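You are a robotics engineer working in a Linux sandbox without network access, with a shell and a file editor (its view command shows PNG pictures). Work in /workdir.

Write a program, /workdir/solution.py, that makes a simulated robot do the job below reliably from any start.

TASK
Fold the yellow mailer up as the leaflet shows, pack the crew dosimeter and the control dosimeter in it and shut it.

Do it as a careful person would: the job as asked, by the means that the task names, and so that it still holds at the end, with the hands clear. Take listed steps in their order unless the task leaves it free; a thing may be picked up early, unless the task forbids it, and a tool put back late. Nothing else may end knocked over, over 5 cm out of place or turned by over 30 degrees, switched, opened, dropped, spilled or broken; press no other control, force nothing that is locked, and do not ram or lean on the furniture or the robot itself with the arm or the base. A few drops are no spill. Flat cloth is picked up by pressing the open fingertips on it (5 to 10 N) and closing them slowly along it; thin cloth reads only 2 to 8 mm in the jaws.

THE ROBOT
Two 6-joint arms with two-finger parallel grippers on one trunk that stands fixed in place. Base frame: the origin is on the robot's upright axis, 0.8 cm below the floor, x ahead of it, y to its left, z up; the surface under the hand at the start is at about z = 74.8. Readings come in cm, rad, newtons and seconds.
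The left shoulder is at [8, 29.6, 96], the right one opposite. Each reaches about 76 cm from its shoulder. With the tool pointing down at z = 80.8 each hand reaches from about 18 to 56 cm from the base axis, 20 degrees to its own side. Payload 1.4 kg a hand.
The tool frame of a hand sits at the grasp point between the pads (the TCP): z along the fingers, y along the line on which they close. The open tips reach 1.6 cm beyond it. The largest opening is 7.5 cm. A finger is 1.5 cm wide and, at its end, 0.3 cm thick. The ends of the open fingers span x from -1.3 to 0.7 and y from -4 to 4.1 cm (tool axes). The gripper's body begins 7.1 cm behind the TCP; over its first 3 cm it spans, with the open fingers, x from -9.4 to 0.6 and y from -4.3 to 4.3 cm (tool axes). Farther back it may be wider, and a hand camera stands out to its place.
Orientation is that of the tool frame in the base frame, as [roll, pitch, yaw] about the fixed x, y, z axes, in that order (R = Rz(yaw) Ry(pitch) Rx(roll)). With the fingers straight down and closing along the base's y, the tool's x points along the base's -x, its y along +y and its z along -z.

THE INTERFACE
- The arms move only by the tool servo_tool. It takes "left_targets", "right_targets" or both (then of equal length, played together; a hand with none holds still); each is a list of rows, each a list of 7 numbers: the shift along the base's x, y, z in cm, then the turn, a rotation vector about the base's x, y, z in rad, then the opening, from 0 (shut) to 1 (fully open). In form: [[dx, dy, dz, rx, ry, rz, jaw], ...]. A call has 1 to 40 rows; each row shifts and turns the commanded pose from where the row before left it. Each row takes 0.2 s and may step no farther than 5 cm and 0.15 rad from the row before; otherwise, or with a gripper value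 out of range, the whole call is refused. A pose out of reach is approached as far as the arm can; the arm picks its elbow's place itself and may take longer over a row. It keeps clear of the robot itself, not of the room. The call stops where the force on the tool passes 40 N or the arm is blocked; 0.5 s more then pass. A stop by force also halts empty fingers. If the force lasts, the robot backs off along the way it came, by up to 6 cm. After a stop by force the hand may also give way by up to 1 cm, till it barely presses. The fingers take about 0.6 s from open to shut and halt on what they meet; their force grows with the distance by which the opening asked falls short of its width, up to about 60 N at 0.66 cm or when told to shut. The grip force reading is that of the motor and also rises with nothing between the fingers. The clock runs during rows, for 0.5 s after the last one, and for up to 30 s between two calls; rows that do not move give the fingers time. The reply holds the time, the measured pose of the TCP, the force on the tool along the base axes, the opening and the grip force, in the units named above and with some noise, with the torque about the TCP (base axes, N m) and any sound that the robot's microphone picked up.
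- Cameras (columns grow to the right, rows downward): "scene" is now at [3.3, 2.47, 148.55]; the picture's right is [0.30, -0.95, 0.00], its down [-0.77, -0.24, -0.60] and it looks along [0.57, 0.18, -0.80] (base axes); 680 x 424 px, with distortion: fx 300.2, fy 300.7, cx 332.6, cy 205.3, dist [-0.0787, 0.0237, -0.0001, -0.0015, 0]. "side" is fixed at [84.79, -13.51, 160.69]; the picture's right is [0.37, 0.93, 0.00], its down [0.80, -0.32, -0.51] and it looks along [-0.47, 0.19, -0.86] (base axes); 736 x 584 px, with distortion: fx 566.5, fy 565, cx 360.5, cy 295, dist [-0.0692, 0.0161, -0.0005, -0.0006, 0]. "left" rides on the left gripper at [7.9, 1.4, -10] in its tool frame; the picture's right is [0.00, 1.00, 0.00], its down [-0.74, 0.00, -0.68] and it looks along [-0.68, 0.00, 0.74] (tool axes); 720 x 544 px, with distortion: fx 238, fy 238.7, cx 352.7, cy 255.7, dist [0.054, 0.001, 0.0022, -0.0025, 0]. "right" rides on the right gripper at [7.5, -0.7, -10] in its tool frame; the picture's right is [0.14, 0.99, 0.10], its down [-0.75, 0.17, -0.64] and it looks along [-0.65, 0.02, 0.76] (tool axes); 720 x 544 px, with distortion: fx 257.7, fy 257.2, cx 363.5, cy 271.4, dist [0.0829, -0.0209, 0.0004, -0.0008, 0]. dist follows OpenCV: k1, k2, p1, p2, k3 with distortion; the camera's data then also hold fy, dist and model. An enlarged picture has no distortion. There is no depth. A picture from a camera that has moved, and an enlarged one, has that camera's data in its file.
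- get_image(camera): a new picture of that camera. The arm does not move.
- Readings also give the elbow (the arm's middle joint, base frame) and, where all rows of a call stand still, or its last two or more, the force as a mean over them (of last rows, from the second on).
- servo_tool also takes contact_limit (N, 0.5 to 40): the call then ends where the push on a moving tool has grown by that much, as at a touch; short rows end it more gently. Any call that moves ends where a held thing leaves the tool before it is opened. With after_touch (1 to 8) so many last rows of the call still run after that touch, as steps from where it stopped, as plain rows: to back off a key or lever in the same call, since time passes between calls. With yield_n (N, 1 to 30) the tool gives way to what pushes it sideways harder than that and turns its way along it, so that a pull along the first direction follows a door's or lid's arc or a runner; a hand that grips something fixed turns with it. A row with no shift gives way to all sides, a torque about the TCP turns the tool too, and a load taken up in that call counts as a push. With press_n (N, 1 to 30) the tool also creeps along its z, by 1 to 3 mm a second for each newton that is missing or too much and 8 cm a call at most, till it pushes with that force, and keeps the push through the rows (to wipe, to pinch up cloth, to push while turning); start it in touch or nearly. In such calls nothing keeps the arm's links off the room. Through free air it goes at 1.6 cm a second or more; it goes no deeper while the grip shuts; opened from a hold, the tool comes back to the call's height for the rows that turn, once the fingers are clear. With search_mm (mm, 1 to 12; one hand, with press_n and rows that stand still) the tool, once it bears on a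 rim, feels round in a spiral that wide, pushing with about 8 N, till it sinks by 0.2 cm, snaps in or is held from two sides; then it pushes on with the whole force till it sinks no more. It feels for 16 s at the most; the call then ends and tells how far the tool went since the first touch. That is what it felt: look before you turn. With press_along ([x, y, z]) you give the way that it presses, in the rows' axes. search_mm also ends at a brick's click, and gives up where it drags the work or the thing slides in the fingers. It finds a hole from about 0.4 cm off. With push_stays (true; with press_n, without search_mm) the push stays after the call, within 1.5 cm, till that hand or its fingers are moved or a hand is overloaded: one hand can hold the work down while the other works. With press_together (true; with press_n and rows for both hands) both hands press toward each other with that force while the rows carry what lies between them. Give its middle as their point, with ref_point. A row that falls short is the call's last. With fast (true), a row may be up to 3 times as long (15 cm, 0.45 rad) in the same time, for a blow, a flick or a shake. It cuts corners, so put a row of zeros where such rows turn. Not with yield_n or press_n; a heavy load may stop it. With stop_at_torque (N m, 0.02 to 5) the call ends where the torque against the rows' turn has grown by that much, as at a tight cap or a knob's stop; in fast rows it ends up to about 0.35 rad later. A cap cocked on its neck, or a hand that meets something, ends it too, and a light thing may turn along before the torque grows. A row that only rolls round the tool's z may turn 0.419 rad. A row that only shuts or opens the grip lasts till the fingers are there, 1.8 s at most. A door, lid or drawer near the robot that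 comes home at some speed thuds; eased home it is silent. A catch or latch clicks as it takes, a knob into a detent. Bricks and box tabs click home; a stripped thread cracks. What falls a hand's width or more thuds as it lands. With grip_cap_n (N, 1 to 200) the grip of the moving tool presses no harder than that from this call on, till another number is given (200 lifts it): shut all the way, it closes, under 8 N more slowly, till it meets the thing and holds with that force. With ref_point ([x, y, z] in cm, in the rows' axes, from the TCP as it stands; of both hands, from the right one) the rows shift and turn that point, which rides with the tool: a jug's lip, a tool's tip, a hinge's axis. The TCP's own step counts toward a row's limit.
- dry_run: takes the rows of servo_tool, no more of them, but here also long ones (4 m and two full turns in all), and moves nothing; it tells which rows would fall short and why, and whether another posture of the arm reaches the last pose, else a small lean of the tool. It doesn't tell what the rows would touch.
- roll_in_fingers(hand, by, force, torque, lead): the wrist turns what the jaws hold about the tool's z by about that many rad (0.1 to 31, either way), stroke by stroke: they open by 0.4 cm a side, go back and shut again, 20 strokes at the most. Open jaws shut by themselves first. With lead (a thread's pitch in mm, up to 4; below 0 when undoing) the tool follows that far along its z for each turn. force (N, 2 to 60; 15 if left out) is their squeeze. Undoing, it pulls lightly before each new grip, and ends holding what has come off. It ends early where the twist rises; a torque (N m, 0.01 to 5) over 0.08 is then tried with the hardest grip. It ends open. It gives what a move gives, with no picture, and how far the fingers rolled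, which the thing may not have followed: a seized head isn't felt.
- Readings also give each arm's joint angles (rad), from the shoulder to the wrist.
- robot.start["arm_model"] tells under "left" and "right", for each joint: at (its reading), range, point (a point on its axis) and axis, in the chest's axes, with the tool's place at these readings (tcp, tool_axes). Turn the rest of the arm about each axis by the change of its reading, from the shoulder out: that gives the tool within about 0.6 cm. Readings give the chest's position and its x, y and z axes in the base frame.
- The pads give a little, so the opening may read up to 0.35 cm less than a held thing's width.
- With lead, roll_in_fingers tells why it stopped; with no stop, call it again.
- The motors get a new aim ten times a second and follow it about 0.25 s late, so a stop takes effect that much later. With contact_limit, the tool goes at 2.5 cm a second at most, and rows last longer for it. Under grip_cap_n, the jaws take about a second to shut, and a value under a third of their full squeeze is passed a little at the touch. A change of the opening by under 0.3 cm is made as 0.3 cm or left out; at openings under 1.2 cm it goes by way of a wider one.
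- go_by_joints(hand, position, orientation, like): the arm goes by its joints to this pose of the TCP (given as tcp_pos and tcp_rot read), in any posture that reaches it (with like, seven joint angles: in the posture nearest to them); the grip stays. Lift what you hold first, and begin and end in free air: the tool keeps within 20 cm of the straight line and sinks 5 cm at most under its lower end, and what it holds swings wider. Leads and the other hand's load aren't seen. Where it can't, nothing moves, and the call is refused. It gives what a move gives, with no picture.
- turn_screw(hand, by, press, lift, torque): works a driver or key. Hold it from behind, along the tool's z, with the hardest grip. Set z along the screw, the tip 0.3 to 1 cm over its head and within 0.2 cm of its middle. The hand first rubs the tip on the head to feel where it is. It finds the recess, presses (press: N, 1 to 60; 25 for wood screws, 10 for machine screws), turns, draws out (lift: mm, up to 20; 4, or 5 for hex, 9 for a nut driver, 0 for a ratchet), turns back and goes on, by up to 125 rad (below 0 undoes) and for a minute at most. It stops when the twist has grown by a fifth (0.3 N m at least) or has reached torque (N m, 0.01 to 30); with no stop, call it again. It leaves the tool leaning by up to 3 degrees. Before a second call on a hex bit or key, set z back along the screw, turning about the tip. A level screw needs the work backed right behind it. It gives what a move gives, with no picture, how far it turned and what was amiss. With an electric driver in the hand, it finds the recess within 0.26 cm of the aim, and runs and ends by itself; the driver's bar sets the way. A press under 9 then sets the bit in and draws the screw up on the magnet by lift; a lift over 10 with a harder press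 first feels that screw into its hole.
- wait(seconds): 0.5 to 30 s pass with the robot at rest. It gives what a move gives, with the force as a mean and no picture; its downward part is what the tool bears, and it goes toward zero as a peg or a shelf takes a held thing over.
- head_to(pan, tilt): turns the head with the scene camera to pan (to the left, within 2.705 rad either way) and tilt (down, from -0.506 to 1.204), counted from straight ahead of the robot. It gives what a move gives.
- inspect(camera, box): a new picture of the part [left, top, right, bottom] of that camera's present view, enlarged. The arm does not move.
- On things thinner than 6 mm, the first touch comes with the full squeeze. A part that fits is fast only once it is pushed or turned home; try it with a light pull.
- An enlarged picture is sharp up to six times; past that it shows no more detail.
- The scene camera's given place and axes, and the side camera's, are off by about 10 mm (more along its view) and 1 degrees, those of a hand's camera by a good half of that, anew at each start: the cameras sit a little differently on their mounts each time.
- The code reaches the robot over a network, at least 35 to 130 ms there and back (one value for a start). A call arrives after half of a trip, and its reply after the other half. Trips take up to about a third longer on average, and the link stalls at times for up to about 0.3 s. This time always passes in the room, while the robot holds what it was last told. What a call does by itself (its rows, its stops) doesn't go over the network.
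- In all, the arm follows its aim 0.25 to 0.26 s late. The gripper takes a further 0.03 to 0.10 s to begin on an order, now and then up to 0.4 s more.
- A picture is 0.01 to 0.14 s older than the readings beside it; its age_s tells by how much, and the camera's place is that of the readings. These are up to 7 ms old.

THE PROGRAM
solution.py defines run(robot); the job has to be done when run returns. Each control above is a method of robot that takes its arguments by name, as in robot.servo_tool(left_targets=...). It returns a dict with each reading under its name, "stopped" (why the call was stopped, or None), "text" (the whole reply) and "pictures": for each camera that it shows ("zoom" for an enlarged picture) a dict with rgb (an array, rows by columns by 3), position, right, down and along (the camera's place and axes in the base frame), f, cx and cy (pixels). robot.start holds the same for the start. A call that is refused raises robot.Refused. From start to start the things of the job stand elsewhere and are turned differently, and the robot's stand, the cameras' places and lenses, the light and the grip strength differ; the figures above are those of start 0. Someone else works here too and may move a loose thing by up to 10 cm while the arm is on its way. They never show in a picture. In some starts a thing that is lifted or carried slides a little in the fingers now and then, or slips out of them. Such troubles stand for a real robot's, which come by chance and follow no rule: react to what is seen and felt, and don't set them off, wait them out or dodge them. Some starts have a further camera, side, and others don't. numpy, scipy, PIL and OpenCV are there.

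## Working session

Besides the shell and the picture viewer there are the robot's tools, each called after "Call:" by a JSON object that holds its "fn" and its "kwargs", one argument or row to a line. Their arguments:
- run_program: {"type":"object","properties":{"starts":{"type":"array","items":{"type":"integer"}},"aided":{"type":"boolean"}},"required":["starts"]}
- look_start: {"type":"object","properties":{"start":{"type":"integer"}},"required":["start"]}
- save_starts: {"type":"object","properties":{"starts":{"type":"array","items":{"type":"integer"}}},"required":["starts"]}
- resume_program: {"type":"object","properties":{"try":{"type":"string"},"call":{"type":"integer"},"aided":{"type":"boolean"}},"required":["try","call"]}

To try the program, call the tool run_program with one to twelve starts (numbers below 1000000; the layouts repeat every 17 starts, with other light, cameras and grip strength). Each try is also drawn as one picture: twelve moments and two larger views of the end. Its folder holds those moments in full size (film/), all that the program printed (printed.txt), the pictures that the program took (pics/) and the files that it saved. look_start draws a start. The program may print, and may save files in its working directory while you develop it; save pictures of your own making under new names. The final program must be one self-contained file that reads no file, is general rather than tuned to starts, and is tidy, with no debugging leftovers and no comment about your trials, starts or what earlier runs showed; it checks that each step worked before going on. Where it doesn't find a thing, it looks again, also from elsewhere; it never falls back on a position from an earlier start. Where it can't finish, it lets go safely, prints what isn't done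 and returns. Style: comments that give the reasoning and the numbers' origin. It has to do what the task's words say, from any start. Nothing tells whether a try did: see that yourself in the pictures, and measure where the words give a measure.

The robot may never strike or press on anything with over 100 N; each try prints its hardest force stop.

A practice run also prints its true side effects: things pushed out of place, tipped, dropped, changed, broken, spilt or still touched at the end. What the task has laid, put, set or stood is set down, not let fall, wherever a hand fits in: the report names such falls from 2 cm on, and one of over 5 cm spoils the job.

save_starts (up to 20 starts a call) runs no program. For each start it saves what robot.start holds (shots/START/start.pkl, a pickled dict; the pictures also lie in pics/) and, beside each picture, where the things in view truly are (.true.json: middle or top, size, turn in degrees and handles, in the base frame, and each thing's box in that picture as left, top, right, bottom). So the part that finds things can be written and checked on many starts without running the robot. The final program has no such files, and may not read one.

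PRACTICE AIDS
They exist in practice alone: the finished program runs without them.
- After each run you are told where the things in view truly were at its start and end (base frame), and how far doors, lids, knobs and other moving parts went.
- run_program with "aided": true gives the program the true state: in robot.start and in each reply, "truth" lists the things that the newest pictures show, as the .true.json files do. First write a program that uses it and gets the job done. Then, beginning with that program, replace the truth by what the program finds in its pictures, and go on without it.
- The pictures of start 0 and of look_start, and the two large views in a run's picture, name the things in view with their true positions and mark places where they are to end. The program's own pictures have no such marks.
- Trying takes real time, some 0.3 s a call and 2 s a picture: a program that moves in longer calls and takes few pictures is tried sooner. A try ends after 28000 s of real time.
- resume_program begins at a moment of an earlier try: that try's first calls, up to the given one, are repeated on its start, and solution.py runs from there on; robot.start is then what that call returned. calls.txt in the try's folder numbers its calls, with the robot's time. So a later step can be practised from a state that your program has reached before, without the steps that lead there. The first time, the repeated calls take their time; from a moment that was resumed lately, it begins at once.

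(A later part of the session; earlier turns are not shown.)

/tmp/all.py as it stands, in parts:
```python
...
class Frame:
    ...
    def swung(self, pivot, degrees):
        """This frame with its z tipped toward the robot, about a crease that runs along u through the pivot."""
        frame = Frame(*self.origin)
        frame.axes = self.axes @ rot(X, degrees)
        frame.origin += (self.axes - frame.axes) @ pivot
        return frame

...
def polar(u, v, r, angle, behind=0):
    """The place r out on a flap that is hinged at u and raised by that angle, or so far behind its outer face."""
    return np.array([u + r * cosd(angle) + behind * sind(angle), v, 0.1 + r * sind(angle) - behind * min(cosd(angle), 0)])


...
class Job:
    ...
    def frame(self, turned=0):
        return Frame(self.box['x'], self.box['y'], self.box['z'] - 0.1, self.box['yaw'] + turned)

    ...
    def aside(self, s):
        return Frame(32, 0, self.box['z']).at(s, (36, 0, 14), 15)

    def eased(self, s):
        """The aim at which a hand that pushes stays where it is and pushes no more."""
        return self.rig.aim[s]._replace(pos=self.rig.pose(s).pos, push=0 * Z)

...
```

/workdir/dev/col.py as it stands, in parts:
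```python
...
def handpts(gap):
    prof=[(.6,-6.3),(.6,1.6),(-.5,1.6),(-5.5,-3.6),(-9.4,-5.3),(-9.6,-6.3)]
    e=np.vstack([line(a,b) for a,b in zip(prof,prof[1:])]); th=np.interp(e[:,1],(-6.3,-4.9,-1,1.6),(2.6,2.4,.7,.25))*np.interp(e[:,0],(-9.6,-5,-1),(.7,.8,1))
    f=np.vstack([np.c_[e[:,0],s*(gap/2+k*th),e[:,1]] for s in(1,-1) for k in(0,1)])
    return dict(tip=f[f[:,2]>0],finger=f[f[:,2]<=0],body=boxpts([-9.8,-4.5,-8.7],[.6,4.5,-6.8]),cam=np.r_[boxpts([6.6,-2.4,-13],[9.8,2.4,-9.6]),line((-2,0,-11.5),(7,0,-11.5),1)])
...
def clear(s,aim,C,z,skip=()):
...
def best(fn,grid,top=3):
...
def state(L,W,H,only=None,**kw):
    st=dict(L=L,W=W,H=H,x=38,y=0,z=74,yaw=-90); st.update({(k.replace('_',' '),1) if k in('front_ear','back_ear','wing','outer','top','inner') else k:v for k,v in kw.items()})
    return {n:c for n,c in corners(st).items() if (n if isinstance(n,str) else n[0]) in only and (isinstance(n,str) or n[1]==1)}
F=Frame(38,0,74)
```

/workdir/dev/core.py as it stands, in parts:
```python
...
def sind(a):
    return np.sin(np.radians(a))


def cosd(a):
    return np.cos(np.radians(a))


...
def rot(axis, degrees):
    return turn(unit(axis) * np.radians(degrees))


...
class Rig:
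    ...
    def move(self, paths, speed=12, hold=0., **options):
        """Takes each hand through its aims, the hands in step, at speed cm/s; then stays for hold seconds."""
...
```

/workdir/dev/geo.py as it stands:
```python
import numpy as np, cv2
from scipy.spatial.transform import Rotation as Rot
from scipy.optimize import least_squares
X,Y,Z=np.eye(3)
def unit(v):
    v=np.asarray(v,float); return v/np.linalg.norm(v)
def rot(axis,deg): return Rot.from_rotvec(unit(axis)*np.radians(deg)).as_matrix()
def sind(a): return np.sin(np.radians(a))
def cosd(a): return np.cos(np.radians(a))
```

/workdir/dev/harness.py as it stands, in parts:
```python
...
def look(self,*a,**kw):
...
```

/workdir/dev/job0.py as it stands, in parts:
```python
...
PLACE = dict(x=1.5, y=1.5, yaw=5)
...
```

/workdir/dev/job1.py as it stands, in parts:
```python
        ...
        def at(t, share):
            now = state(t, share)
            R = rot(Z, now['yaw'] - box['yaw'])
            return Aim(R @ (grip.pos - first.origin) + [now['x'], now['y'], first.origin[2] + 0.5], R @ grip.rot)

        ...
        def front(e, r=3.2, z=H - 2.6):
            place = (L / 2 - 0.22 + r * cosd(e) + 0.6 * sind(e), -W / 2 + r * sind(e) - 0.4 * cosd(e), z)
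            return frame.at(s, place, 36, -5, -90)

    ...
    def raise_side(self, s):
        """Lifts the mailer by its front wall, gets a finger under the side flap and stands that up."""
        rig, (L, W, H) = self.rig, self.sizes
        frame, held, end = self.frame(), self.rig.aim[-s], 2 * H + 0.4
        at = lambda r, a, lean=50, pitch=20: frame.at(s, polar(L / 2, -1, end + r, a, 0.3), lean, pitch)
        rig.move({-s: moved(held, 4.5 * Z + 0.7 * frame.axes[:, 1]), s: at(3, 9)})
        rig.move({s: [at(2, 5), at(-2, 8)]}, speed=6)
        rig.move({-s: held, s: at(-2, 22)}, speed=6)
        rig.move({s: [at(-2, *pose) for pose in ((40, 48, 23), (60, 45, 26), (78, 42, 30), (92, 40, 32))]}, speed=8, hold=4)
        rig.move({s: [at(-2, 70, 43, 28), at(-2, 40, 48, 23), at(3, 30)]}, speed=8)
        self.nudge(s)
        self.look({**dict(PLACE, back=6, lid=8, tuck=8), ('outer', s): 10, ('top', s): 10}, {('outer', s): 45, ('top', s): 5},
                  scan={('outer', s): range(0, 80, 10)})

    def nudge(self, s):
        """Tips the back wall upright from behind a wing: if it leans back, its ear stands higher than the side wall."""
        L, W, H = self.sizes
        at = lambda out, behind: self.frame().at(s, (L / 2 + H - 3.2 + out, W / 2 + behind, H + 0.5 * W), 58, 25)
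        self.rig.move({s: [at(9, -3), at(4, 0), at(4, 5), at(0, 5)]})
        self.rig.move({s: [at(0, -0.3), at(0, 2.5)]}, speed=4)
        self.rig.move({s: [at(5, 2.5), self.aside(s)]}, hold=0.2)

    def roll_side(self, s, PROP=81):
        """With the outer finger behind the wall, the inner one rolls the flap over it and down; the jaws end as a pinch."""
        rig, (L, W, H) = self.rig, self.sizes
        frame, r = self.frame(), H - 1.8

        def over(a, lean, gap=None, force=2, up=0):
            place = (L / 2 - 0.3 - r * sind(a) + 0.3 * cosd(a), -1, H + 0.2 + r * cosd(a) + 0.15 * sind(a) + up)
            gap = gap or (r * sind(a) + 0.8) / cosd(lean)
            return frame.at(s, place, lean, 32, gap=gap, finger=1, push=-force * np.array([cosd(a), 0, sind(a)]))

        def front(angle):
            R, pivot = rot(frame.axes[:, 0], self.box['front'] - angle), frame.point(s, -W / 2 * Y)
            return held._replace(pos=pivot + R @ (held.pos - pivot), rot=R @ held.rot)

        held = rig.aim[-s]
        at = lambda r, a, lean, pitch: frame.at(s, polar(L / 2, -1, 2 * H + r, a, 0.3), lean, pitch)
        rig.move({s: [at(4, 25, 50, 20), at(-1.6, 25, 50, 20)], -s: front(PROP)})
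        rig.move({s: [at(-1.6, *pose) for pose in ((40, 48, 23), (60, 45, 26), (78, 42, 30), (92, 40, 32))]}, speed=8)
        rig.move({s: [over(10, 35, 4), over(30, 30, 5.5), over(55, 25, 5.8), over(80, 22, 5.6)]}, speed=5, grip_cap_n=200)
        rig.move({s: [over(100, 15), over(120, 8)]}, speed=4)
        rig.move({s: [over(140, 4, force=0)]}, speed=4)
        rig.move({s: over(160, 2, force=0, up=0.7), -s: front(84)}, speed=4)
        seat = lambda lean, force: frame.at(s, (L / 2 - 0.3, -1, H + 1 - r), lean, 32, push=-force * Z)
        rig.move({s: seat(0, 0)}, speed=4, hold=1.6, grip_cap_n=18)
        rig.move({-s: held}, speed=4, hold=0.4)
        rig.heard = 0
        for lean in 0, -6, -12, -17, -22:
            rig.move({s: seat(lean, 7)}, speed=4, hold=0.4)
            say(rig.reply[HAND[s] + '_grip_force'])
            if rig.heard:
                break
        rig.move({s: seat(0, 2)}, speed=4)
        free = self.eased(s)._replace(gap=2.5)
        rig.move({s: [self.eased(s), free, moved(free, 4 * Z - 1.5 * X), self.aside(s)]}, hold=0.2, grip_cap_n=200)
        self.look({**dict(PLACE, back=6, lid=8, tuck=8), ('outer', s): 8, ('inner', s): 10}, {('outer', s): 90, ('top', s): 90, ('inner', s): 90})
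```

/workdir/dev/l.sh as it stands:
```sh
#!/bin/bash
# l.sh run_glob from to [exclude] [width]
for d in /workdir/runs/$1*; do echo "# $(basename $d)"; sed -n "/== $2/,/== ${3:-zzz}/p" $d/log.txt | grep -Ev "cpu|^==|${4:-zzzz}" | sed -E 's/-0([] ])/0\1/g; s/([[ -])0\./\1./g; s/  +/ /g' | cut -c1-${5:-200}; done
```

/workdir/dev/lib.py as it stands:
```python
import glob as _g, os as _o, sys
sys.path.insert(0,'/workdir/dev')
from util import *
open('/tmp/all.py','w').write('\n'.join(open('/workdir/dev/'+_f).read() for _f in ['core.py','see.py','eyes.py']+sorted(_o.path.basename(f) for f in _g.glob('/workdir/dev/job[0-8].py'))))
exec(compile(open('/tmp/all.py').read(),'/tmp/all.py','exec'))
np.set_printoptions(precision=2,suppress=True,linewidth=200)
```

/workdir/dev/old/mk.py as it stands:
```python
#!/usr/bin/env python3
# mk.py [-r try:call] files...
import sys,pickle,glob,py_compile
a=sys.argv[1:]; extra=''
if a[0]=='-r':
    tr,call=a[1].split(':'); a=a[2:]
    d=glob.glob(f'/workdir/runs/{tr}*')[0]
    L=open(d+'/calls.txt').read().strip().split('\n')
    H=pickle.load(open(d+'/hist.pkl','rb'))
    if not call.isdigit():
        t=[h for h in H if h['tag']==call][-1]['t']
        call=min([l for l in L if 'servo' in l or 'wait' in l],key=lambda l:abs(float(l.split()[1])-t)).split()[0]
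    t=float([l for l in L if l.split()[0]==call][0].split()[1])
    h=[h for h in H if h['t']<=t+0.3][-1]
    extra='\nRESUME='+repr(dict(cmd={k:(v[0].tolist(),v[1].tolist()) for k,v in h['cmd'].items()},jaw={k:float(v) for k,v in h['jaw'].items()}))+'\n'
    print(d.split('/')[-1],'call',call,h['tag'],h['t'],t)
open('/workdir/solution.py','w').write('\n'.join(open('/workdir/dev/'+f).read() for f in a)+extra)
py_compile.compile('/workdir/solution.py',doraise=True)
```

```bash
cd /workdir/dev
python3 - <<'E'
p='job1.py'; t=open(p).read()
old=t[t.index("        def front(angle):\n            R, pivot"):t.index("        free = self.eased(s)._replace(gap=2.5)")]
new='''        at = lambda r, a, lean, pitch: frame.at(s, polar(L / 2, -1, 2 * H + r, a, 0.3), lean, pitch)
        rig.move({s: [at(4, 25, 50, 20), at(-1.6, 25, 50, 20)]})
        rig.move({s: [at(-1.6, *pose) for pose in ((40, 48, 23), (60, 45, 26), (78, 42, 30), (92, 40, 32))]}, speed=8)
        rig.move({s: [over(10, 35, 4), over(30, 30, 5.5), over(55, 25, 5.8), over(80, 22, 5.6)]}, speed=5, grip_cap_n=200)
        rig.move({s: [over(100, 15), over(120, 7), over(140, 0, force=0)]}, speed=4)
        rig.move({s: over(156, -8, force=0, up=0.7)}, speed=4)
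        seat = lambda lean, force: frame.at(s, (L / 2 - 0.3, -1, H + 1 - r), lean, 32, push=-force * Z)
        rig.move({s: seat(-8, 0)}, speed=4, hold=1.6, grip_cap_n=20)
        for lean in -3, 2:
            rig.move({s: seat(lean, 2)}, speed=4, hold=0.4)
        rig.heard = 0
        for lean in -6, -12, -17, -22:
            rig.move({s: seat(lean, 7)}, speed=4, hold=0.4)
            if rig.heard:
                break
        rig.move({s: seat(0, 2)}, speed=4)
'''
t=t.replace(old,new).replace(", PROP=81","")
open(p,'w').write(t)
E
python3 mk.py -r 054_start17 'roll_side(-1)..pack_both'
```

```text
054_start17 call 165 346.8 346.8
```

Call:
{"fn": "resume_program", "kwargs": {
  "try": "054_start17",
  "call": 165,
  "aided": true
}}

```text
start 17: the program ran to its end; ended at 513 s after 94 calls; force stops 0; side effects: none; picture: runs/058_start17/film.png
truly, at the start (base frame, cm): yellow mailer middle [38.9, 10.6, 74.9], turned -24.0 degrees; crew dosimeter middle [29.8, 34.0, 75.7], turned -125.0 degrees; yellow mailer inside top [39.1, 11.0, 75.0], turned -24.0 degrees; control dosimeter middle [36.5, -17.2, 75.7], turned 42.0 degrees; yellow mailer front wall middle [35.5, 3.0, 74.9], turned to 0.0 degrees (shut 90.0, open 0.0); yellow mailer left front ear middle [24.8, 7.9, 74.9], turned to -0.0 degrees (shut 90.0, open 0.0); yellow mailer left back ear middle [31.5, 22.9, 74.9], turned to 0.0 degrees (shut 90.0, open 0.0); yellow mailer left lid wing middle [36.2, 30.3, 74.9], turned to 0.0 degrees (shut 90.0, open 0.0); yellow mailer left outer wall middle [28.0, 15.5, 74.9], turned to -0.0 degrees (shut 90.0, open 0.0); yellow mailer left wall top middle [25.5, 16.6, 74.9], turned to 0.0 degrees (shut 90.0, open 0.0); yellow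 mailer right front ear middle [46.3, -1.7, 74.9], turned to -0.0 degrees (shut 90.0, open 0.0); yellow mailer left inner wall middle [23.1, 17.7, 74.9], turned to 0.0 degrees (shut 90.0, open 0.0); yellow mailer back wall middle [42.3, 18.3, 74.9], turned to -0.0 degrees (shut 90.0, open 0.0); yellow mailer lid middle [45.7, 25.8, 74.9], turned to -0.0 degrees (shut 90.0, open 0.0); yellow mailer right outer wall middle [49.8, 5.8, 74.9], turned to 0.0 degrees (shut 90.0, open 0.0); yellow mailer tuck flap middle [48.9, 33.1, 74.9], turned to -0.0 degrees (shut 90.0, open 0.0)
truly, at the end (base frame, cm): yellow mailer middle [40.4, 16.7, 74.9], turned -91.0 degrees; crew dosimeter middle [41.2, 19.2, 75.9], turned -179.0 degrees; yellow mailer inside top [40.8, 16.7, 75.0], turned -91.0 degrees; control dosimeter middle [40.2, -1.1, 75.7], turned 1.0 degrees; yellow mailer left lid wing middle [45.8, 27.0, 85.8], turned to 0.4 degrees (shut 90.0, open 0.0); yellow mailer left wall top middle [40.5, 25.9, 79.8], turned to 88.2 degrees (shut 90.0, open 0.0); yellow mailer left front ear middle [37.2, 25.9, 77.2], turned to 89.5 degrees (shut 90.0, open 0.0); yellow mailer left outer wall middle [40.5, 26.1, 77.4], turned to 89.5 degrees (shut 90.0, open 0.0); yellow mailer left inner wall middle [40.5, 25.6, 77.4], turned to 92.1 degrees (shut 90.0, open 0.0); yellow mailer left back ear middle [43.9, 25.8, 77.2], turned to 89.5 degrees (shut 90.0, open 0.0); yellow mailer tuck flap middle [44.6, 16.6, 93.4], turned to 3.5 degrees (shut 90.0, open 0.0); yellow mailer front wall middle [34.5, 16.7, 77.3], turned to 90.4 degrees (shut 90.0, open 0.0); yellow mailer lid middle [45.7, 16.6, 85.5], turned to 8.1 degrees (shut 90.0, open 0.0); yellow mailer back wall middle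 [46.3, 16.6, 77.3], turned to 88.7 degrees (shut 90.0, open 0.0); yellow mailer right front ear middle [37.0, 7.5, 77.2], turned to 88.7 degrees (shut 90.0, open 0.0); yellow mailer right lid wing middle [45.5, 6.2, 85.8], turned to 1.1 degrees (shut 90.0, open 0.0)
truly, parts that move: yellow mailer front wall turns from 90 (shut) to 0 (open) degrees: 0 at the start, 0 to 90.5 on the way, 90.4 at the end; yellow mailer left front ear turns from 90 (shut) to 0 (open) degrees: -0 at the start, -0 to 93.2 on the way, 89.5 at the end; yellow mailer left back ear turns from 90 (shut) to 0 (open) degrees: 0 at the start, 0 to 93 on the way, 89.5 at the end; yellow mailer left lid wing turns from 90 (shut) to 0 (open) degrees: 0 at the start, 0 to 0.4 on the way, 0.4 at the end; yellow mailer left outer wall turns from 90 (shut) to 0 (open) degrees: -0 at the start, -0 to 90.6 on the way, 89.5 at the end; yellow mailer left wall top turns from 90 (shut) to 0 (open) degrees: 0 at the start, 0 to 103.2 on the way, 88.2 at the end; yellow mailer right front ear turns from 90 (shut) to 0 (open) degrees: -0 at the start, -0 to 92.9 on the way, 88.7 at the end; yellow mailer left inner wall turns from 90 (shut) to 0 (open) degrees: 0 at the start, 0 to 107.2 on the way, 92.1 at the end
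DONE [40.4 16.7 74.9] -91/0 F=90 B=89 lid=8 tuck=4 lfe=90 lbe=90 lO=90 lT=88 lI=92 rfe=89
```

```bash
cd /workdir/dev; ./l.sh 058 'roll_side(-1)' 'zzz' 'nudge|let_go|LOOK|raise_side|take_front|roll_side:11' 250 | sed -E 's/:: \[[^]]*\]//; s/ [lr]([fb]e|O)=(89|9[0-3])//g'
```

```text
# 058_start17
353 roll_side:12 l e[-.0 .3 -.3] F[0 0 1]  -91/0 F=89 lT=3 lI=2 rfe=86
356 roll_side:13 l e[-.0 -.2 .2] F[-2 -1 2] g5.53  -91/0 F=89 lT=71 lI=13 rfe=86
357 roll_side:14 l e[.2 -.1 .3] F[-2 2 2] g2.78  -91/0 F=89 B=88 lT=101 lI=36 rfe=86
358 roll_side:15 l e[.2 .1 .0] F[0 1 1] g1.93  -91/0 F=89 B=88 lT=103 lI=54 rfe=86
361 roll_side:17 l e[.3 -.3 .4] F[-1 2 3] g1.52  -91/0 F=89 B=88 lT=92 lI=72 rfe=86
362 roll_side:19 l e[.4 .0 .3] F[0 0 5] g0.65  -91/0 F=89 B=88 lT=75 lI=106 rfe=86
364 roll_side:19 l e[.4 .1 .3] F[0 0 5] g0.6  -91/0 F=89 B=88 lT=73 lI=107 rfe=86
366 roll_side:22 l e[.2 -.0 .2] F[1 2 5] g0.7  -91/0 F=89 B=88 lT=79 lI=101 rfe=86
368 roll_side:22 l e[.2 .0 .2] F[-1 3 7] g0.93 heard: click, click  -91/0 F=89 B=88 lT=88 lI=92 rfe=86
369 roll_side:25 l e[.4 .0 .2] F[1 0 4] g0.62  -91/0 F=89 B=88 lT=88 lI=92 rfe=86
374 roll_side:27 l e[-.1 -.0 .0] F[-1 0 0]  -91/0 F=89 B=88 lid=8 lT=88 lI=92 rfe=86
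389 pinch:1 l e[.1 -.1 .1] F[-1 -1 0] g0.14  -91/0 F=89 B=88 lid=8 tuck=4 lT=88 lI=92 rfe=86
422 roll_side:12 r e[.8 -1.5 -1.0] F[-1 -6 1]  -87/0 F=90 lT=88 lI=92 rO=72 rW=2
424 roll_side:13 r e[1.9 -4.3 -.4] F[-3 -15 10] g5.74  -84/0 F=90 lT=88 lI=92 rO=40 rT=62 rW=3
426 roll_side:14 r e[2.0 .1 2.4] F[-6 -6 14] g2.74  -84/0 F=90 lT=88 lI=92 rbe=94 rT=94
426 roll_side:15 r e[2.1 .7 2.2] F[-4 -3 9] g2.08  -84/0 F=90 lT=88 lI=92 rbe=94 rT=95
429 roll_side:17 r e[2.2 1.4 2.4] F[-1 -2 9]  -84/0 F=90 lT=88 lI=92 rO=82 rT=99
430 roll_side:19 r e[2.2 -.3 1.8] F[1 -2 5]  -84/0 F=90 lT=88 lI=92 rO=55 rT=104
431 roll_side:19 r e[2.0 -1.7 .6] F[2 -4 5]  -84/0 F=90 lT=88 lI=92 rO=31 rT=106
433 roll_side:22 r e[-.5 -2.8 -1.4] F[1 -4 1]  -87/0 F=90 lT=88 lI=92 rO=5 rT=113 rI=5
434 roll_side:22 r e[-.6 -2.7 -1.5] F[2 -4 1]  -87/0 F=90 lT=88 lI=92 rO=4 rT=119 rI=5
435 roll_side:22 r e[-.6 -2.7 -1.4] F[1 -4 1]  -87/0 F=90 lT=88 lI=92 rO=6 rT=122 rI=4
437 roll_side:22 r e[-.6 -2.6 -1.3] F[2 -6 1]  -87/0 F=90 lT=88 lI=92 rO=7 rT=125 rI=4
438 roll_side:25 r e[-.5 -2.8 -1.4] F[0 -3 0]  -87/0 F=90 lT=88 lI=92 rO=4 rT=120 rI=3
442 roll_side:27 r e[.3 .2 -.3] F[-1 0 0]  -87/1 F=90 B=89 lid=8 tuck=4 lT=88 lI=92
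455 shove:12 l e[.1 .2 .0] F[0 0 0]  -89/0 lT=88 lI=92 rO=26 rT=71 rI=2
459 shove:13 l e[.0 -.3 -.3] F[-2 -1 1]  -89/0 B=89 lid=8 lT=88 lI=92 rO=26 rT=71 rI=2
463 shove:14 l e[.1 .0 -.4] F[0 0 0]  -89/0 F=90 B=89 lid=8 tuck=4 lT=88 rO=26 rT=71 rI=2
466 pack:10 l e[.2 .0 .1] F[0 0 -1] g7.5  -89/0 B=89 lid=8 lT=88 lI=92 rO=26 rT=71 rI=2
468 pack:16 l e[.1 .1 .1] F[0 0 0] g7.5  -89/0 F=90 B=89 lid=8 lT=88 lI=92 rT=71 rI=2
472 pinch:1 l e[.1 .1 .0] F[0 0 -1] g4.48  -89/0 F=90 B=89 lT=88 lI=92 rO=26 rT=71 rI=2
474 carry:3 l e[-.3 .3 -.4] F[0 0 0] g4.48  -89/0 F=90 B=89 lid=8 tuck=4 lT=88 lI=92 rT=71 rI=2
477 carry:3 l e[-.1 .2 -.2] F[-1 2 0] g4.48  -89/0 F=90 B=89 lid=8 tuck=4 lT=88 lI=92
479 carry:3 l e[.1 -.0 .4] F[0 0 0] g4.48  -89/0 F=90 B=89 lid=8 lT=88 lI=92 rO=26
481 pack:32 l e[.1 .1 -.0] F[-1 1 0] g5.38  -89/0 F=90 B=89 lid=8 lT=88 lI=92 rO=26
486 pack:33 l e[.0 .1 -.1] F[0 -2 -1]  -89/0 lT=88 lI=92 rO=26 rT=71 rI=2
490 pack:10 r e[.2 .3 .1] F[-1 0 0] g7.5  -89/0 B=89 lid=8 tuck=4 lT=88 rO=26 rT=71 rI=2
492 pack:16 r e[.4 .3 .1] F[-2 1 0] g7.5  -89/0 B=89 lid=8 lT=88 lI=92 rO=26 rT=71 rI=2
496 pinch:1 r e[.3 .3 -.1] F[0 0 0] g4.48  -89/0 B=89 lid=8 lT=88 lI=92 rO=26 rT=71 rI=2
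499 carry:3 r e[.0 .1 -.6] F[1 2 -1] g4.48  -89/0 F=90 B=89 lid=8 tuck=4 lI=92 rO=26 rT=71 rI=2
502 carry:3 r e[.2 -.1 -.1] F[-1 -2 0] g4.48  -88/0 F=90 B=89 lid=8 tuck=4 lT=88 rO=42 rT=100 rI=4
504 carry:3 r e[.1 .1 .1] F[-2 -2 1] g4.48  -90/0 F=90 B=89 lT=88 lI=92 rO=24 rT=93 rI=4
506 pack:32 r e[.2 .2 .1] F[0 0 0] g5.38  -91/0 F=90 B=89 lT=88 lI=92 rO=26 rT=88 rI=4
511 pack:33 r e[.3 .3 -.2] F[-1 1 0]  -91/0 F=90 B=89 lid=8 tuck=4 lT=88 lI=92 rO=27
```

```bash
cd /workdir/dev
python3 - <<'E'
p='job1.py'; t=open(p).read()
t=t.replace("        self.nudge(s)\n","        if ('inner', -s) not in self.box:\n            self.nudge(s)\n")
t=t.replace('''    def roll_side(self, s''','''    def lean_lid(self, s):
        """Bends the lid back a little, so that its wing clears the side flap and the box lies open for packing."""
        L, W, H = self.sizes
        at = lambda a, out=0: self.frame().at(s, (L / 2 - 2.5 + out, W / 2 - 0.5 - 0.7 * W * sind(a), H + 0.7 * W * cosd(a)), 45, 35, -30)
        self.rig.move({s: [at(25, 8), at(25)]})
        self.rig.move({s: [at(0), at(-17), at(-32)]}, speed=6, hold=1)
        self.rig.move({s: [at(-10), at(20), at(25, 8), self.aside(s)]}, hold=0.2)
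        self.look(dict(PLACE, lid=8, tuck=5), dict(lid=-5))

    def roll_side(self, s''')
open(p,'w').write(t)
E
sed -i 's/take_front(-1+0) raise/take_front(-1+0) lean_lid(1) raise/' steps.txt; cat col.py mock.py
```

```text
from lib import *
import itertools
def line(a,b,d=.5):
    a,b=np.array(a,float),np.array(b,float); n=int(np.linalg.norm(b-a)/d)+2; return a+np.linspace(0,1,n)[:,None]*(b-a)
def boxpts(lo,hi,d=1.):
    g=[np.linspace(l,h,int((h-l)/d)+2) for l,h in zip(lo,hi)]; P=np.array(list(itertools.product(*g)))
    return P[((P==lo)|(P==hi)).sum(1)>=2]
from functools import cache
@cache
def handpts(gap):
    prof=[(.6,-6.3),(.6,1.6),(-.5,1.6),(-5.5,-3.6),(-9.4,-5.3),(-9.6,-6.3)]
    e=np.vstack([line(a,b) for a,b in zip(prof,prof[1:])]); th=np.interp(e[:,1],(-6.3,-4.9,-1,1.6),(2.6,2.4,.7,.25))*np.interp(e[:,0],(-9.6,-5,-1),(.7,.8,1))
    f=np.vstack([np.c_[e[:,0],s*(gap/2+k*th),e[:,1]] for s in(1,-1) for k in(0,1)])
    return dict(tip=f[f[:,2]>0],finger=f[f[:,2]<=0],body=boxpts([-9.8,-4.5,-8.7],[.6,4.5,-6.8]),cam=np.r_[boxpts([6.6,-2.4,-13],[9.8,2.4,-9.6]),line((-2,0,-11.5),(7,0,-11.5),1)])
def pdist(P,c):
    if len(c)==10 and np.linalg.norm(c[0]-c[-1])<1: c=c[3:7]
    n=unit(np.cross(c-c.mean(0),np.roll(c,-1,0)-c.mean(0)).sum(0))
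    a=c; b=np.roll(c,-1,0); d=b-a; t=np.clip(((P[:,None]-a)*d).sum(2)/(d*d).sum(1),0,1); e=np.linalg.norm(P[:,None]-a-t[...,None]*d,axis=2).min(1)
    return np.where((np.cross(d,P[:,None]-a)@n>=0).all(1),abs((P-c[0])@n),e)
def clear(s,aim,C,z,skip=()):
    out={}
    for k,P in handpts(aim.gap).items():
        P=aim.pos+P@aim.rot.T
        if k!='tip': out[k,'table']=P[:,2].min()-z; out[k,'beam']=P[:,0].min()-17
        for n,c in C.items():
            if (k,n) not in skip: out[k,n]=pdist(P,c).min()
    out['ik',0]=10*leeway(s,aim)
    return out
def far(aim): return max((aim.pos+P@aim.rot.T)[:,0].max() for P in handpts(aim.gap).values())
def worst(out,n=3): return ' '.join(f"{k[0]}/{k[1] if isinstance(k[1],(str,int)) else k[1][0]}={v:.1f}" for k,v in sorted(out.items(),key=lambda x:x[1])[:n])
DIMS=[(15.6,12.7,5.7),(17.4,10.6,4.7),(18.4,11.2,5.8)]
def best(fn,grid,top=3):
    res=[]
    for v in itertools.product(*grid.values()):
        kw=dict(zip(grid,v)); o={}
        for D in DIMS:
            for k,x in fn(*D,**kw).items(): o[k]=min(o.get(k,99),x)
        sv=sorted(o.values()); res.append((sv[0]+.1*sv[1]+.05*sv[2],kw,o))
    res.sort(key=lambda r:-r[0])
    for r in res[:top]: print('   ',*r[1].values(),' ',worst(r[2],4))
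def state(L,W,H,only=None,**kw):
    st=dict(L=L,W=W,H=H,x=38,y=0,z=74,yaw=-90); st.update({(k.replace('_',' '),1) if k in('front_ear','back_ear','wing','outer','top','inner') else k:v for k,v in kw.items()})
    return {n:c for n,c in corners(st).items() if (n if isinstance(n,str) else n[0]) in only and (isinstance(n,str) or n[1]==1)}
F=Frame(38,0,74)
"""Runs the steps on kinematics alone and reports the least leeway."""
from lib import *
import sys
LOW={}
def mmove(self,paths,speed=12,hold=0,**kw):
    f=sys._getframe(1)
    while f.f_code.co_name in('pinch','press'): f=f.f_back
    tag=f'{f.f_code.co_name}:{f.f_lineno-f.f_code.co_firstlineno}'
    for s,p in paths.items():
        p=[self.aim[s]]+([p] if isinstance(p,Aim) else p)
        for a,b in zip(p,p[1:]):
            for t in (.33,.67,1):
                c=Aim(a.pos+t*(b.pos-a.pos),turn(t*rotvec(b.rot@a.rot.T))@a.rot); m=leeway(s,c)
                pts=c.pos+np.array([[9.8,2,-13],[9.8,-2,-13],[9.8,0,-10],[-10,4.5,-8],[-10,-4.5,-8],[-8,0,-16]])@c.rot.T
                beam=min([x-17 for x,y,z in pts if z<91 and abs(y)<40]+[9])
                o=LOW.setdefault(tag,[9,None,9,None])
                if m<o[0]: o[:2]=m,(CASE,s,joints_for(s,c.pos,c.rot))
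                if beam<o[2]: o[2:]=beam,CASE
        self.aim[s]=p[-1]
Rig.move=mmove; Rig.wait=lambda s,t:0; Rig.pose=lambda self,s:self.aim[s]
def mk(L,W,H,z):
    j=Job.__new__(Job); j.rig=Rig.__new__(Rig); j.box=dict(L=L,W=W,H=H,z=z); j.rig.aim={s:j.aside(s) for s in SIDES}; j.rig.reply=dict(text='click'); j.rig.heard='click'
    j.rig.reading=lambda s:j.rig.aim[s]._replace(gap=.13)
    return j
def mlook(self,doubts,expected={},hands=(),scan={}):
    self.box={**self.box,**expected}
    if 'lid' in doubts: self.box.setdefault('lid',5)
    return self.box
Job.look=mlook
if __name__=='__main__':
    steps=open('steps.txt').read().split()[3:]
    for D in ((15.6,12.7,5.7),(17.4,10.6,4.7),(18.4,11.8,5.8)):
        for z in (73,75):
            for x1,x2 in ((35,37),(41,44)):
                CASE=(D,z,x1,x2); j=mk(*D,z); j.lid_side=1; j.home=(x2,0); j.box.update(x=x1,y=4,yaw=180)
                for st in steps:
                    if not st.startswith('pack'): exec('j.'+st)
    for k,o in LOW.items():
        if o[0]<.12: print(k,round(o[0],2),o[1])
        if o[2]<1: print(k,'beam',round(o[2],1),o[3])
```

```bash
cd /workdir/dev; cat > /tmp/c.py <<'E'
import sys; sys.path.insert(0,'/workdir/dev')
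from col import *
def fn(L,W,H,lean,pitch,spin,k):
    o={}
    for a in (20,0,-32):
        C=state(L,W,H,('lid','tuck','wing','front','back ear','front ear'),front=90,back=88,lid=min(a,8),front_ear=90,back_ear=90)
        aim=F.at(1,(L/2-2.5,W/2-.5-k*W*sind(a),H+k*W*cosd(a)),lean,pitch,spin)
        for n,v in clear(1,aim,C,74,[('tip','lid'),('tip','wing')]).items(): o[n]=min(o.get(n,99),v)
        # other hand
        h=F.swung(-W/2*Y,1).at(-1,(L/2-3.5,-W/2,H-2.7),36,0,-90)
        P=np.vstack([h.pos+p@h.rot.T for p in handpts(0).values()]); Q=np.vstack([aim.pos+p@aim.rot.T for p in handpts(0).values()])
        o['hands',0]=min(o.get(('hands',0),99),np.linalg.norm(P[::3,None]-Q[::3],axis=2).min()-2)
    return o
best(fn,dict(lean=(35,45,55),pitch=(10,20,30,40),spin=(-90,-60,-30),k=(.7,.85)),6)
E
python3 /tmp/c.py
```

```text
    35 40 -90 0.7   tip/wing=1.2 finger/lid=1.7 tip/tuck=1.8 finger/tuck=1.8
    45 40 -90 0.7   tip/wing=1.2 tip/tuck=1.7 finger/lid=1.7 finger/tuck=1.8
    35 30 -90 0.7   tip/wing=1.2 finger/lid=1.4 finger/wing=1.4 finger/tuck=1.5
    55 40 -90 0.7   tip/wing=1.2 tip/tuck=1.7 finger/lid=1.7 finger/wing=1.8
    45 30 -90 0.7   tip/wing=1.1 finger/wing=1.4 finger/lid=1.4 finger/tuck=1.5
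    35 40 -90 0.85   tip/tuck=1.1 tip/wing=1.2 finger/tuck=1.8 finger/lid=1.8
```

```bash
cd /workdir/dev; sed -i 's/H + 0.7 \* W \* cosd(a)), 45, 35, -30)/H + 0.7 * W * cosd(a)), 40, 28, -90)/' job1.py; sed -i "s/j.rig.heard='click'/j.rig.heard=1/" mock.py; python3 mock.py; python3 mk.py -r '058_start17:raise_side(1)' 'lean_lid..'
```

```text
raise_back:12 0.04 (((15.6, 12.7, 5.7), 75, 41, 44), 1, array([0.58, 0.85, 0.68, 1.49, 1.4 , 0.59]))
raise_back:14 0.06 (((15.6, 12.7, 5.7), 75, 41, 44), 1, array([0.57, 0.83, 0.72, 1.48, 1.39, 0.58]))
fold_walls:17 0.1 (((18.4, 11.8, 5.8), 75, 35, 37), -1, array([0.71, 1.17, 0.92, 1.44, 1.99, 0.79]))
take_lid:1 -1 (((15.6, 12.7, 5.7), 73, 41, 44), -1, None)
take_lid:2 -1 (((15.6, 12.7, 5.7), 75, 41, 44), -1, None)
tip_lid:2 -0.05 (((17.4, 10.6, 4.7), 73, 35, 37), 1, array([ 0.75,  0.64,  2.86, -1.59,  1.42, -1.22]))
tuck_in:5 0.11 (((15.6, 12.7, 5.7), 75, 41, 44), 1, array([ 0.21,  0.66,  1.04,  1.43,  0.81, -1.42]))
tuck_in:14 beam 0.9 ((15.6, 12.7, 5.7), 73, 35, 37)
058_start17 call 191 391.9 391.9
```

Call:
{"fn": "resume_program", "kwargs": {
  "try": "058_start17",
  "call": 191,
  "aided": true
}}

```text
start 17: the program ran to its end; ended at 522 s after 74 calls; force stops 0; side effects: control dosimeter was let fall 3 cm into its place; picture: runs/059_start17/film.png
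truly, at the start (base frame, cm): yellow mailer middle [38.9, 10.6, 74.9], turned -24.0 degrees; crew dosimeter middle [29.8, 34.0, 75.7], turned -125.0 degrees; yellow mailer inside top [39.1, 11.0, 75.0], turned -24.0 degrees; control dosimeter middle [36.5, -17.2, 75.7], turned 42.0 degrees; yellow mailer front wall middle [35.5, 3.0, 74.9], turned to 0.0 degrees (shut 90.0, open 0.0); yellow mailer left front ear middle [24.8, 7.9, 74.9], turned to -0.0 degrees (shut 90.0, open 0.0); yellow mailer left back ear middle [31.5, 22.9, 74.9], turned to 0.0 degrees (shut 90.0, open 0.0); yellow mailer left lid wing middle [36.2, 30.3, 74.9], turned to 0.0 degrees (shut 90.0, open 0.0); yellow mailer left outer wall middle [28.0, 15.5, 74.9], turned to -0.0 degrees (shut 90.0, open 0.0); yellow mailer left wall top middle [25.5, 16.6, 74.9], turned to 0.0 degrees (shut 90.0, open 0.0); yellow mailer right front ear middle [46.3, -1.7, 74.9], turned to -0.0 degrees (shut 90.0, open 0.0); yellow mailer left inner wall middle [23.1, 17.7, 74.9], turned to 0.0 degrees (shut 90.0, open 0.0); yellow mailer back wall middle [42.3, 18.3, 74.9], turned to -0.0 degrees (shut 90.0, open 0.0); yellow mailer lid middle [45.7, 25.8, 74.9], turned to -0.0 degrees (shut 90.0, open 0.0); yellow mailer right outer wall middle [49.8, 5.8, 74.9], turned to 0.0 degrees (shut 90.0, open 0.0); yellow mailer tuck flap middle [48.9, 33.1, 74.9], turned to -0.0 degrees (shut 90.0, open 0.0)
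truly, at the end (base frame, cm): yellow mailer middle [42.1, 12.4, 74.9], turned -89.0 degrees; crew dosimeter middle [42.6, 14.5, 75.9], turned -179.0 degrees; yellow mailer inside top [42.5, 12.4, 75.0], turned -89.0 degrees; control dosimeter middle [43.4, -0.3, 75.7], turned -2.0 degrees; yellow mailer left lid wing middle [48.3, 22.9, 85.8], turned to 0.4 degrees (shut 90.0, open 0.0); yellow mailer tuck flap middle [49.0, 12.5, 93.5], turned to 3.5 degrees (shut 90.0, open 0.0); yellow mailer lid middle [48.5, 12.5, 85.6], turned to -3.8 degrees (shut 90.0, open 0.0); yellow mailer left wall top middle [41.9, 21.6, 79.8], turned to 88.2 degrees (shut 90.0, open 0.0); yellow mailer left back ear middle [45.3, 21.6, 77.2], turned to 89.5 degrees (shut 90.0, open 0.0); yellow mailer left outer wall middle [41.9, 21.8, 77.4], turned to 89.5 degrees (shut 90.0, open 0.0); yellow mailer left inner wall middle [41.9, 21.3, 77.4], turned to 92.1 degrees (shut 90.0, open 0.0); yellow mailer left front ear middle [38.6, 21.5, 77.2], turned to 89.5 degrees (shut 90.0, open 0.0); yellow mailer back wall middle [48.0, 12.5, 77.3], turned to 89.4 degrees (shut 90.0, open 0.0); yellow mailer right lid wing middle [48.7, 2.1, 85.8], turned to 0.1 degrees (shut 90.0, open 0.0); yellow mailer front wall middle [36.2, 12.3, 77.3], turned to 89.5 degrees (shut 90.0, open 0.0); yellow mailer right wall top middle [42.3, 3.1, 79.8], turned to 87.1 degrees (shut 90.0, open 0.0)
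truly, parts that move: yellow mailer front wall turns from 90 (shut) to 0 (open) degrees: 0 at the start, 0 to 89.8 on the way, 89.5 at the end; yellow mailer left front ear turns from 90 (shut) to 0 (open) degrees: -0 at the start, -0 to 93.2 on the way, 89.5 at the end; yellow mailer left back ear turns from 90 (shut) to 0 (open) degrees: 0 at the start, 0 to 93 on the way, 89.5 at the end; yellow mailer left lid wing turns from 90 (shut) to 0 (open) degrees: 0 at the start, 0 to 0.4 on the way, 0.4 at the end; yellow mailer left outer wall turns from 90 (shut) to 0 (open) degrees: -0 at the start, -0 to 90.6 on the way, 89.5 at the end; yellow mailer left wall top turns from 90 (shut) to 0 (open) degrees: 0 at the start, 0 to 103.2 on the way, 88.2 at the end; yellow mailer right front ear turns from 90 (shut) to 0 (open) degrees: -0 at the start, -0 to 90.7 on the way, 89.5 at the end; yellow mailer left inner wall turns from 90 (shut) to 0 (open) degrees: 0 at the start, 0 to 107.2 on the way, 92.1 at the end
FAILED take_lid(-1) a move fell short (out of reach) [42.1 12.4 74.9] -89/0 F=90 B=89 lid=-4 tuck=4 lfe=90 lbe=90 lO=90 lT=88 lI=92 rT=87
```

```bash
cd /workdir/dev; cat > l3.sh <<'E'
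#!/bin/bash
/workdir/dev/l.sh "$1" "$2" "$3" "$4" 400 | sed -E 's/ [lr]([fb]e|O|T|I)=(8[5-9]|9[0-6])//g; s/ [FB]=(8[7-9]|9[0-1])//g; s/ 7[2-5]\.[0-9]\]/]/g' | cut -c1-${5:-220}
E
chmod +x l3.sh; ./l3.sh 059 'lean_lid' 'zzz' 'nudge|let_go|raise_side:[5-9]|take_front|roll_side:11|shove|pack:1'
```

```text
# 059_start17
397 lean_lid:4 r e[-.0 .0 -.2] F[0 1 0] :: [40.0 .4] -89/0 lid=8 tuck=4
400 lean_lid:5 r e[-.4 .5 -.2] F[-2 0 0] :: [40.0 .4] -89/0 B=84 lid=-21 tuck=4
405 lean_lid:6 r e[.1 .4 -.1] F[-1 0 0] :: [40.0 .4] -89/0 lid=-4
 LOOK lean_lid:7 [235 242] [39.2 -.1] -90/0 lid=-6 tuck=4 TRUE [40.0 .4] -89/0 lid=-4
 LOOK raise_side:12 [234 240] [39.1 .5] -90/0 B=86 lid=-3 tuck=3 rO=44 rT=4 TRUE [39.8 1.1] -89/1 rO=44
426 roll_side:12 r e[-.2 -.1 -.5] F[1 -1 0] :: [39.8 1.1] -89/1 rT=2 rI=2
428 roll_side:13 r e[.0 .5 .0] F[-1 1 0] g5.53 :: [39.8 1.1] -89/1 rT=73 rI=12
430 roll_side:14 r e[.2 .4 .1] F[-2 -2 2] g2.8 :: [39.8 1.1] -89/1 rT=100 rI=39
431 roll_side:15 r e[.2 .2 -.2] F[-1 -1 0] g1.95 :: [39.8 1.1] -89/1 rT=103 rI=55
434 roll_side:17 r e[.3 .3 .2] F[-1 -2 1] g0.8 :: [39.8 1.2] -88/0 rT=76 rI=105
435 roll_side:19 r e[.3 .4 .1] F[-1 -2 4] g0.61 :: [39.8 1.2] -88/0 rT=74 rI=107
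436 roll_side:19 r e[.4 .3 .1] F[0 0 2] g0.6 :: [39.8 1.2] -88/0 rT=70 rI=110
438 roll_side:22 r e[.2 .4 -.0] F[-1 -2 8] g0.69 :: [39.8 1.2] -88/0 rT=76 rI=104
439 roll_side:22 r e[.2 .4 -.0] F[-2 -2 7] g0.93 :: [39.8 1.2] -88/0
441 roll_side:22 r e[.1 .4 -.1] F[-1 -3 5] g1.16 heard: click, click :: [39.8 1.2] -88/0
442 roll_side:25 r e[.3 .4 .0] F[-2 1 4] g0.63 :: [39.8 1.2] -88/0
447 roll_side:27 r e[-.1 .1 -.3] F[-1 0 0] :: [39.8 1.2] -88/0 lid=-4
 LOOK roll_side:28 [233 239] [39.1 .6] -89/0 lid=-3 tuck=2 TRUE [39.8 1.2] -88/0 lid=-4
478 pinch:1 l e[-.2 -.2 .1] F[0 0 2] g4.47 :: [39.8 1.1] -89/0 lid=-4
480 carry:3 l e[-.6 .0 -.4] F[1 0 -1] g4.47 :: [39.8 1.1] -89/0 lid=-4 tuck=4
483 carry:3 l e[-.3 -.1 -.2] F[-2 2 -2] g4.47 :: [39.8 1.1] -89/0 lid=-4
485 carry:3 l e[-.3 -.2 .2] F[-1 1 0] g4.47 :: [39.8 1.1] -89/0 lid=-4
486 pack:32 l e[-.1 -.1 .0] F[1 -1 1] g5.37 :: [39.8 1.1] -89/0 lid=-4
492 pack:33 l e[-.2 -.2 -.2] F[0 0 0] :: [39.8 1.1] -89/0
 LOOK pack:34 [387 398] [38.9 .6] -89/0 lid=-3 tuck=3 TRUE [39.8 1.1] -89/0
501 pinch:1 r e[.0 .2 -.0] F[0 0 0] g4.47 :: [39.8 1.1] -89/0 lid=-4
504 carry:3 r e[.1 .3 -.1] F[2 0 0] g4.43 :: [39.8 1.1] -89/0 lid=-4 tuck=4
507 carry:3 r e[-.2 -.2 -.2] F[-1 -2 0] g4.43 :: [39.5 9.6] -88/0 lid=-4 tuck=4
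509 carry:3 r e[1.9 2.0 4.1] F[-6 -5 17] g4.43 :: [42.0 12.0] -89/0 lid=-4 tuck=4
511 pack:32 r e[.3 .1 .6] F[0 -2 2] g5.32 :: [42.1 12.4] -89/0 lid=-4 tuck=4
516 pack:33 r e[-.0 .3 -.1] F[-1 0 0] :: [42.1 12.4] -89/0 lid=-4 tuck=4
 LOOK pack:34 [469 472] [41.3 11.8] -89/0 lid=-3 tuck=2 TRUE [42.1 12.4] -89/0 lid=-4 tuck=4
 IK! take_lid:1 -1 -.06
522 take_lid:1 l e[-.4 6.9 5.6] F[-1 -1 -1] g3.95 left hand out of reach, approached as far as the arm can: row 13 (row 13: joint 4 at its e :: [42.1 12.4] -89/0 lid=-4 tuck=4
FAILED a move fell short (out of reach)
```

```bash
cd /workdir/dev; ls /workdir/runs/059_start17/film | tr '\n' ' '; python3 - <<'E'
import pickle,numpy as np
H=pickle.load(open('/workdir/runs/059_start17/hist.pkl','rb'))
for h in H:
    if 470<h['t']<512:
        print(h['tag'],round(h['t']),[(t['name'][:4],t['centre'],t.get('yaw'),t.get('tilt')) for t in h['truth'] or [] if 'dosim' in t['name']], [np.round(h['pose'][s][1]+1.6*h['pose'][s][2][:,2],1) for s in (-1,1)][h['t']>495])
print([t for t in H[-1]['truth'] if 'dosim' in t['name']][0])
E
```

```text
00_346s.png 01_366s.png 02_386s.png 03_407s.png 04_429s.png 05_454s.png 06_455s.png 07_455s.png 08_468s.png 09_492s.png 10_517s.png 11_522s.png pack:10 472 [('crew', [42.1, 29.8, 75.7], -159.0, 0), ('cont', [57.4, -21.6, 75.7], 29.0, 0)] [40.1 28.7 81.6]
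pack:16 473 [('crew', [42.1, 29.8, 75.7], -159.0, 0), ('cont', [57.4, -21.6, 75.7], 29.0, 0)] [40.  28.6 75.8]
pinch:1 478 [('crew', [42.2, 29.7, 75.7], -158.0, 0), ('cont', [57.4, -21.6, 75.7], 29.0, 0)] [39.9 28.6 75.6]
carry:3 480 [('crew', [39.2, 19.7, 76.5], -177.0, 1), ('cont', [57.4, -21.6, 75.7], 29.0, 0)] [36.7 19.1 76.6]
carry:3 483 [('crew', [40.0, 3.8, 81.4], -178.0, 8), ('cont', [57.4, -21.6, 75.7], 29.0, 0)] [37.3  3.3 81.5]
carry:3 485 [('crew', [40.3, 3.6, 76.1], -178.0, 7), ('cont', [57.4, -21.6, 75.7], 29.0, 0)] [37.7  3.2 76.2]
pack:32 486 [('crew', [40.3, 3.5, 75.9], -177.0, 0), ('cont', [57.4, -21.6, 75.7], 29.0, 0)] [37.6  3.  76.3]
pack:33 492 [('crew', [40.3, 3.7, 75.9], -179.0, 0), ('cont', [57.4, -21.6, 75.7], 29.0, 0)] [31.8 35.8 88.7]
pack:10 495 [('crew', [40.3, 3.7, 75.9], -179.0, 0), ('cont', [57.4, -21.6, 75.7], 29.0, 0)] [31.9 35.8 88.7]
pack:16 497 [('crew', [40.3, 3.7, 75.9], -179.0, 0), ('cont', [57.4, -21.6, 75.7], 29.0, 0)] [ 54.9 -22.8  75.8]
pinch:1 501 [('crew', [40.3, 3.7, 75.9], -179.0, 0), ('cont', [57.4, -21.5, 75.7], 28.0, 0)] [ 54.9 -22.9  75.6]
carry:3 504 [('crew', [40.3, 3.7, 75.9], -179.0, 0), ('cont', [41.3, -17.2, 75.7], 2.0, 0)] [ 37.9 -17.6  76.8]
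carry:3 507 [('crew', [40.1, 12.0, 75.9], -178.0, 0), ('cont', [40.8, -2.1, 80.3], 2.0, 7)] [37.4 -2.4 81.4]
carry:3 509 [('crew', [42.6, 14.4, 75.9], -179.0, 0), ('cont', [43.3, 0.3, 79.4], 2.0, 4)] [39.9 -0.1 80.1]
pack:32 511 [('crew', [42.6, 14.5, 75.9], -179.0, 0), ('cont', [43.4, -0.3, 75.7], -2.0, 0)] [40.1 -0.1 80.6]
{'name': 'crew dosimeter', 'centre': [42.6, 14.5, 75.9], 'size': [8.0, 4.5, 1.8], 'yaw': -179.0, 'tilt': 0, 'foot_top_z': [75.0, 76.8]}
```

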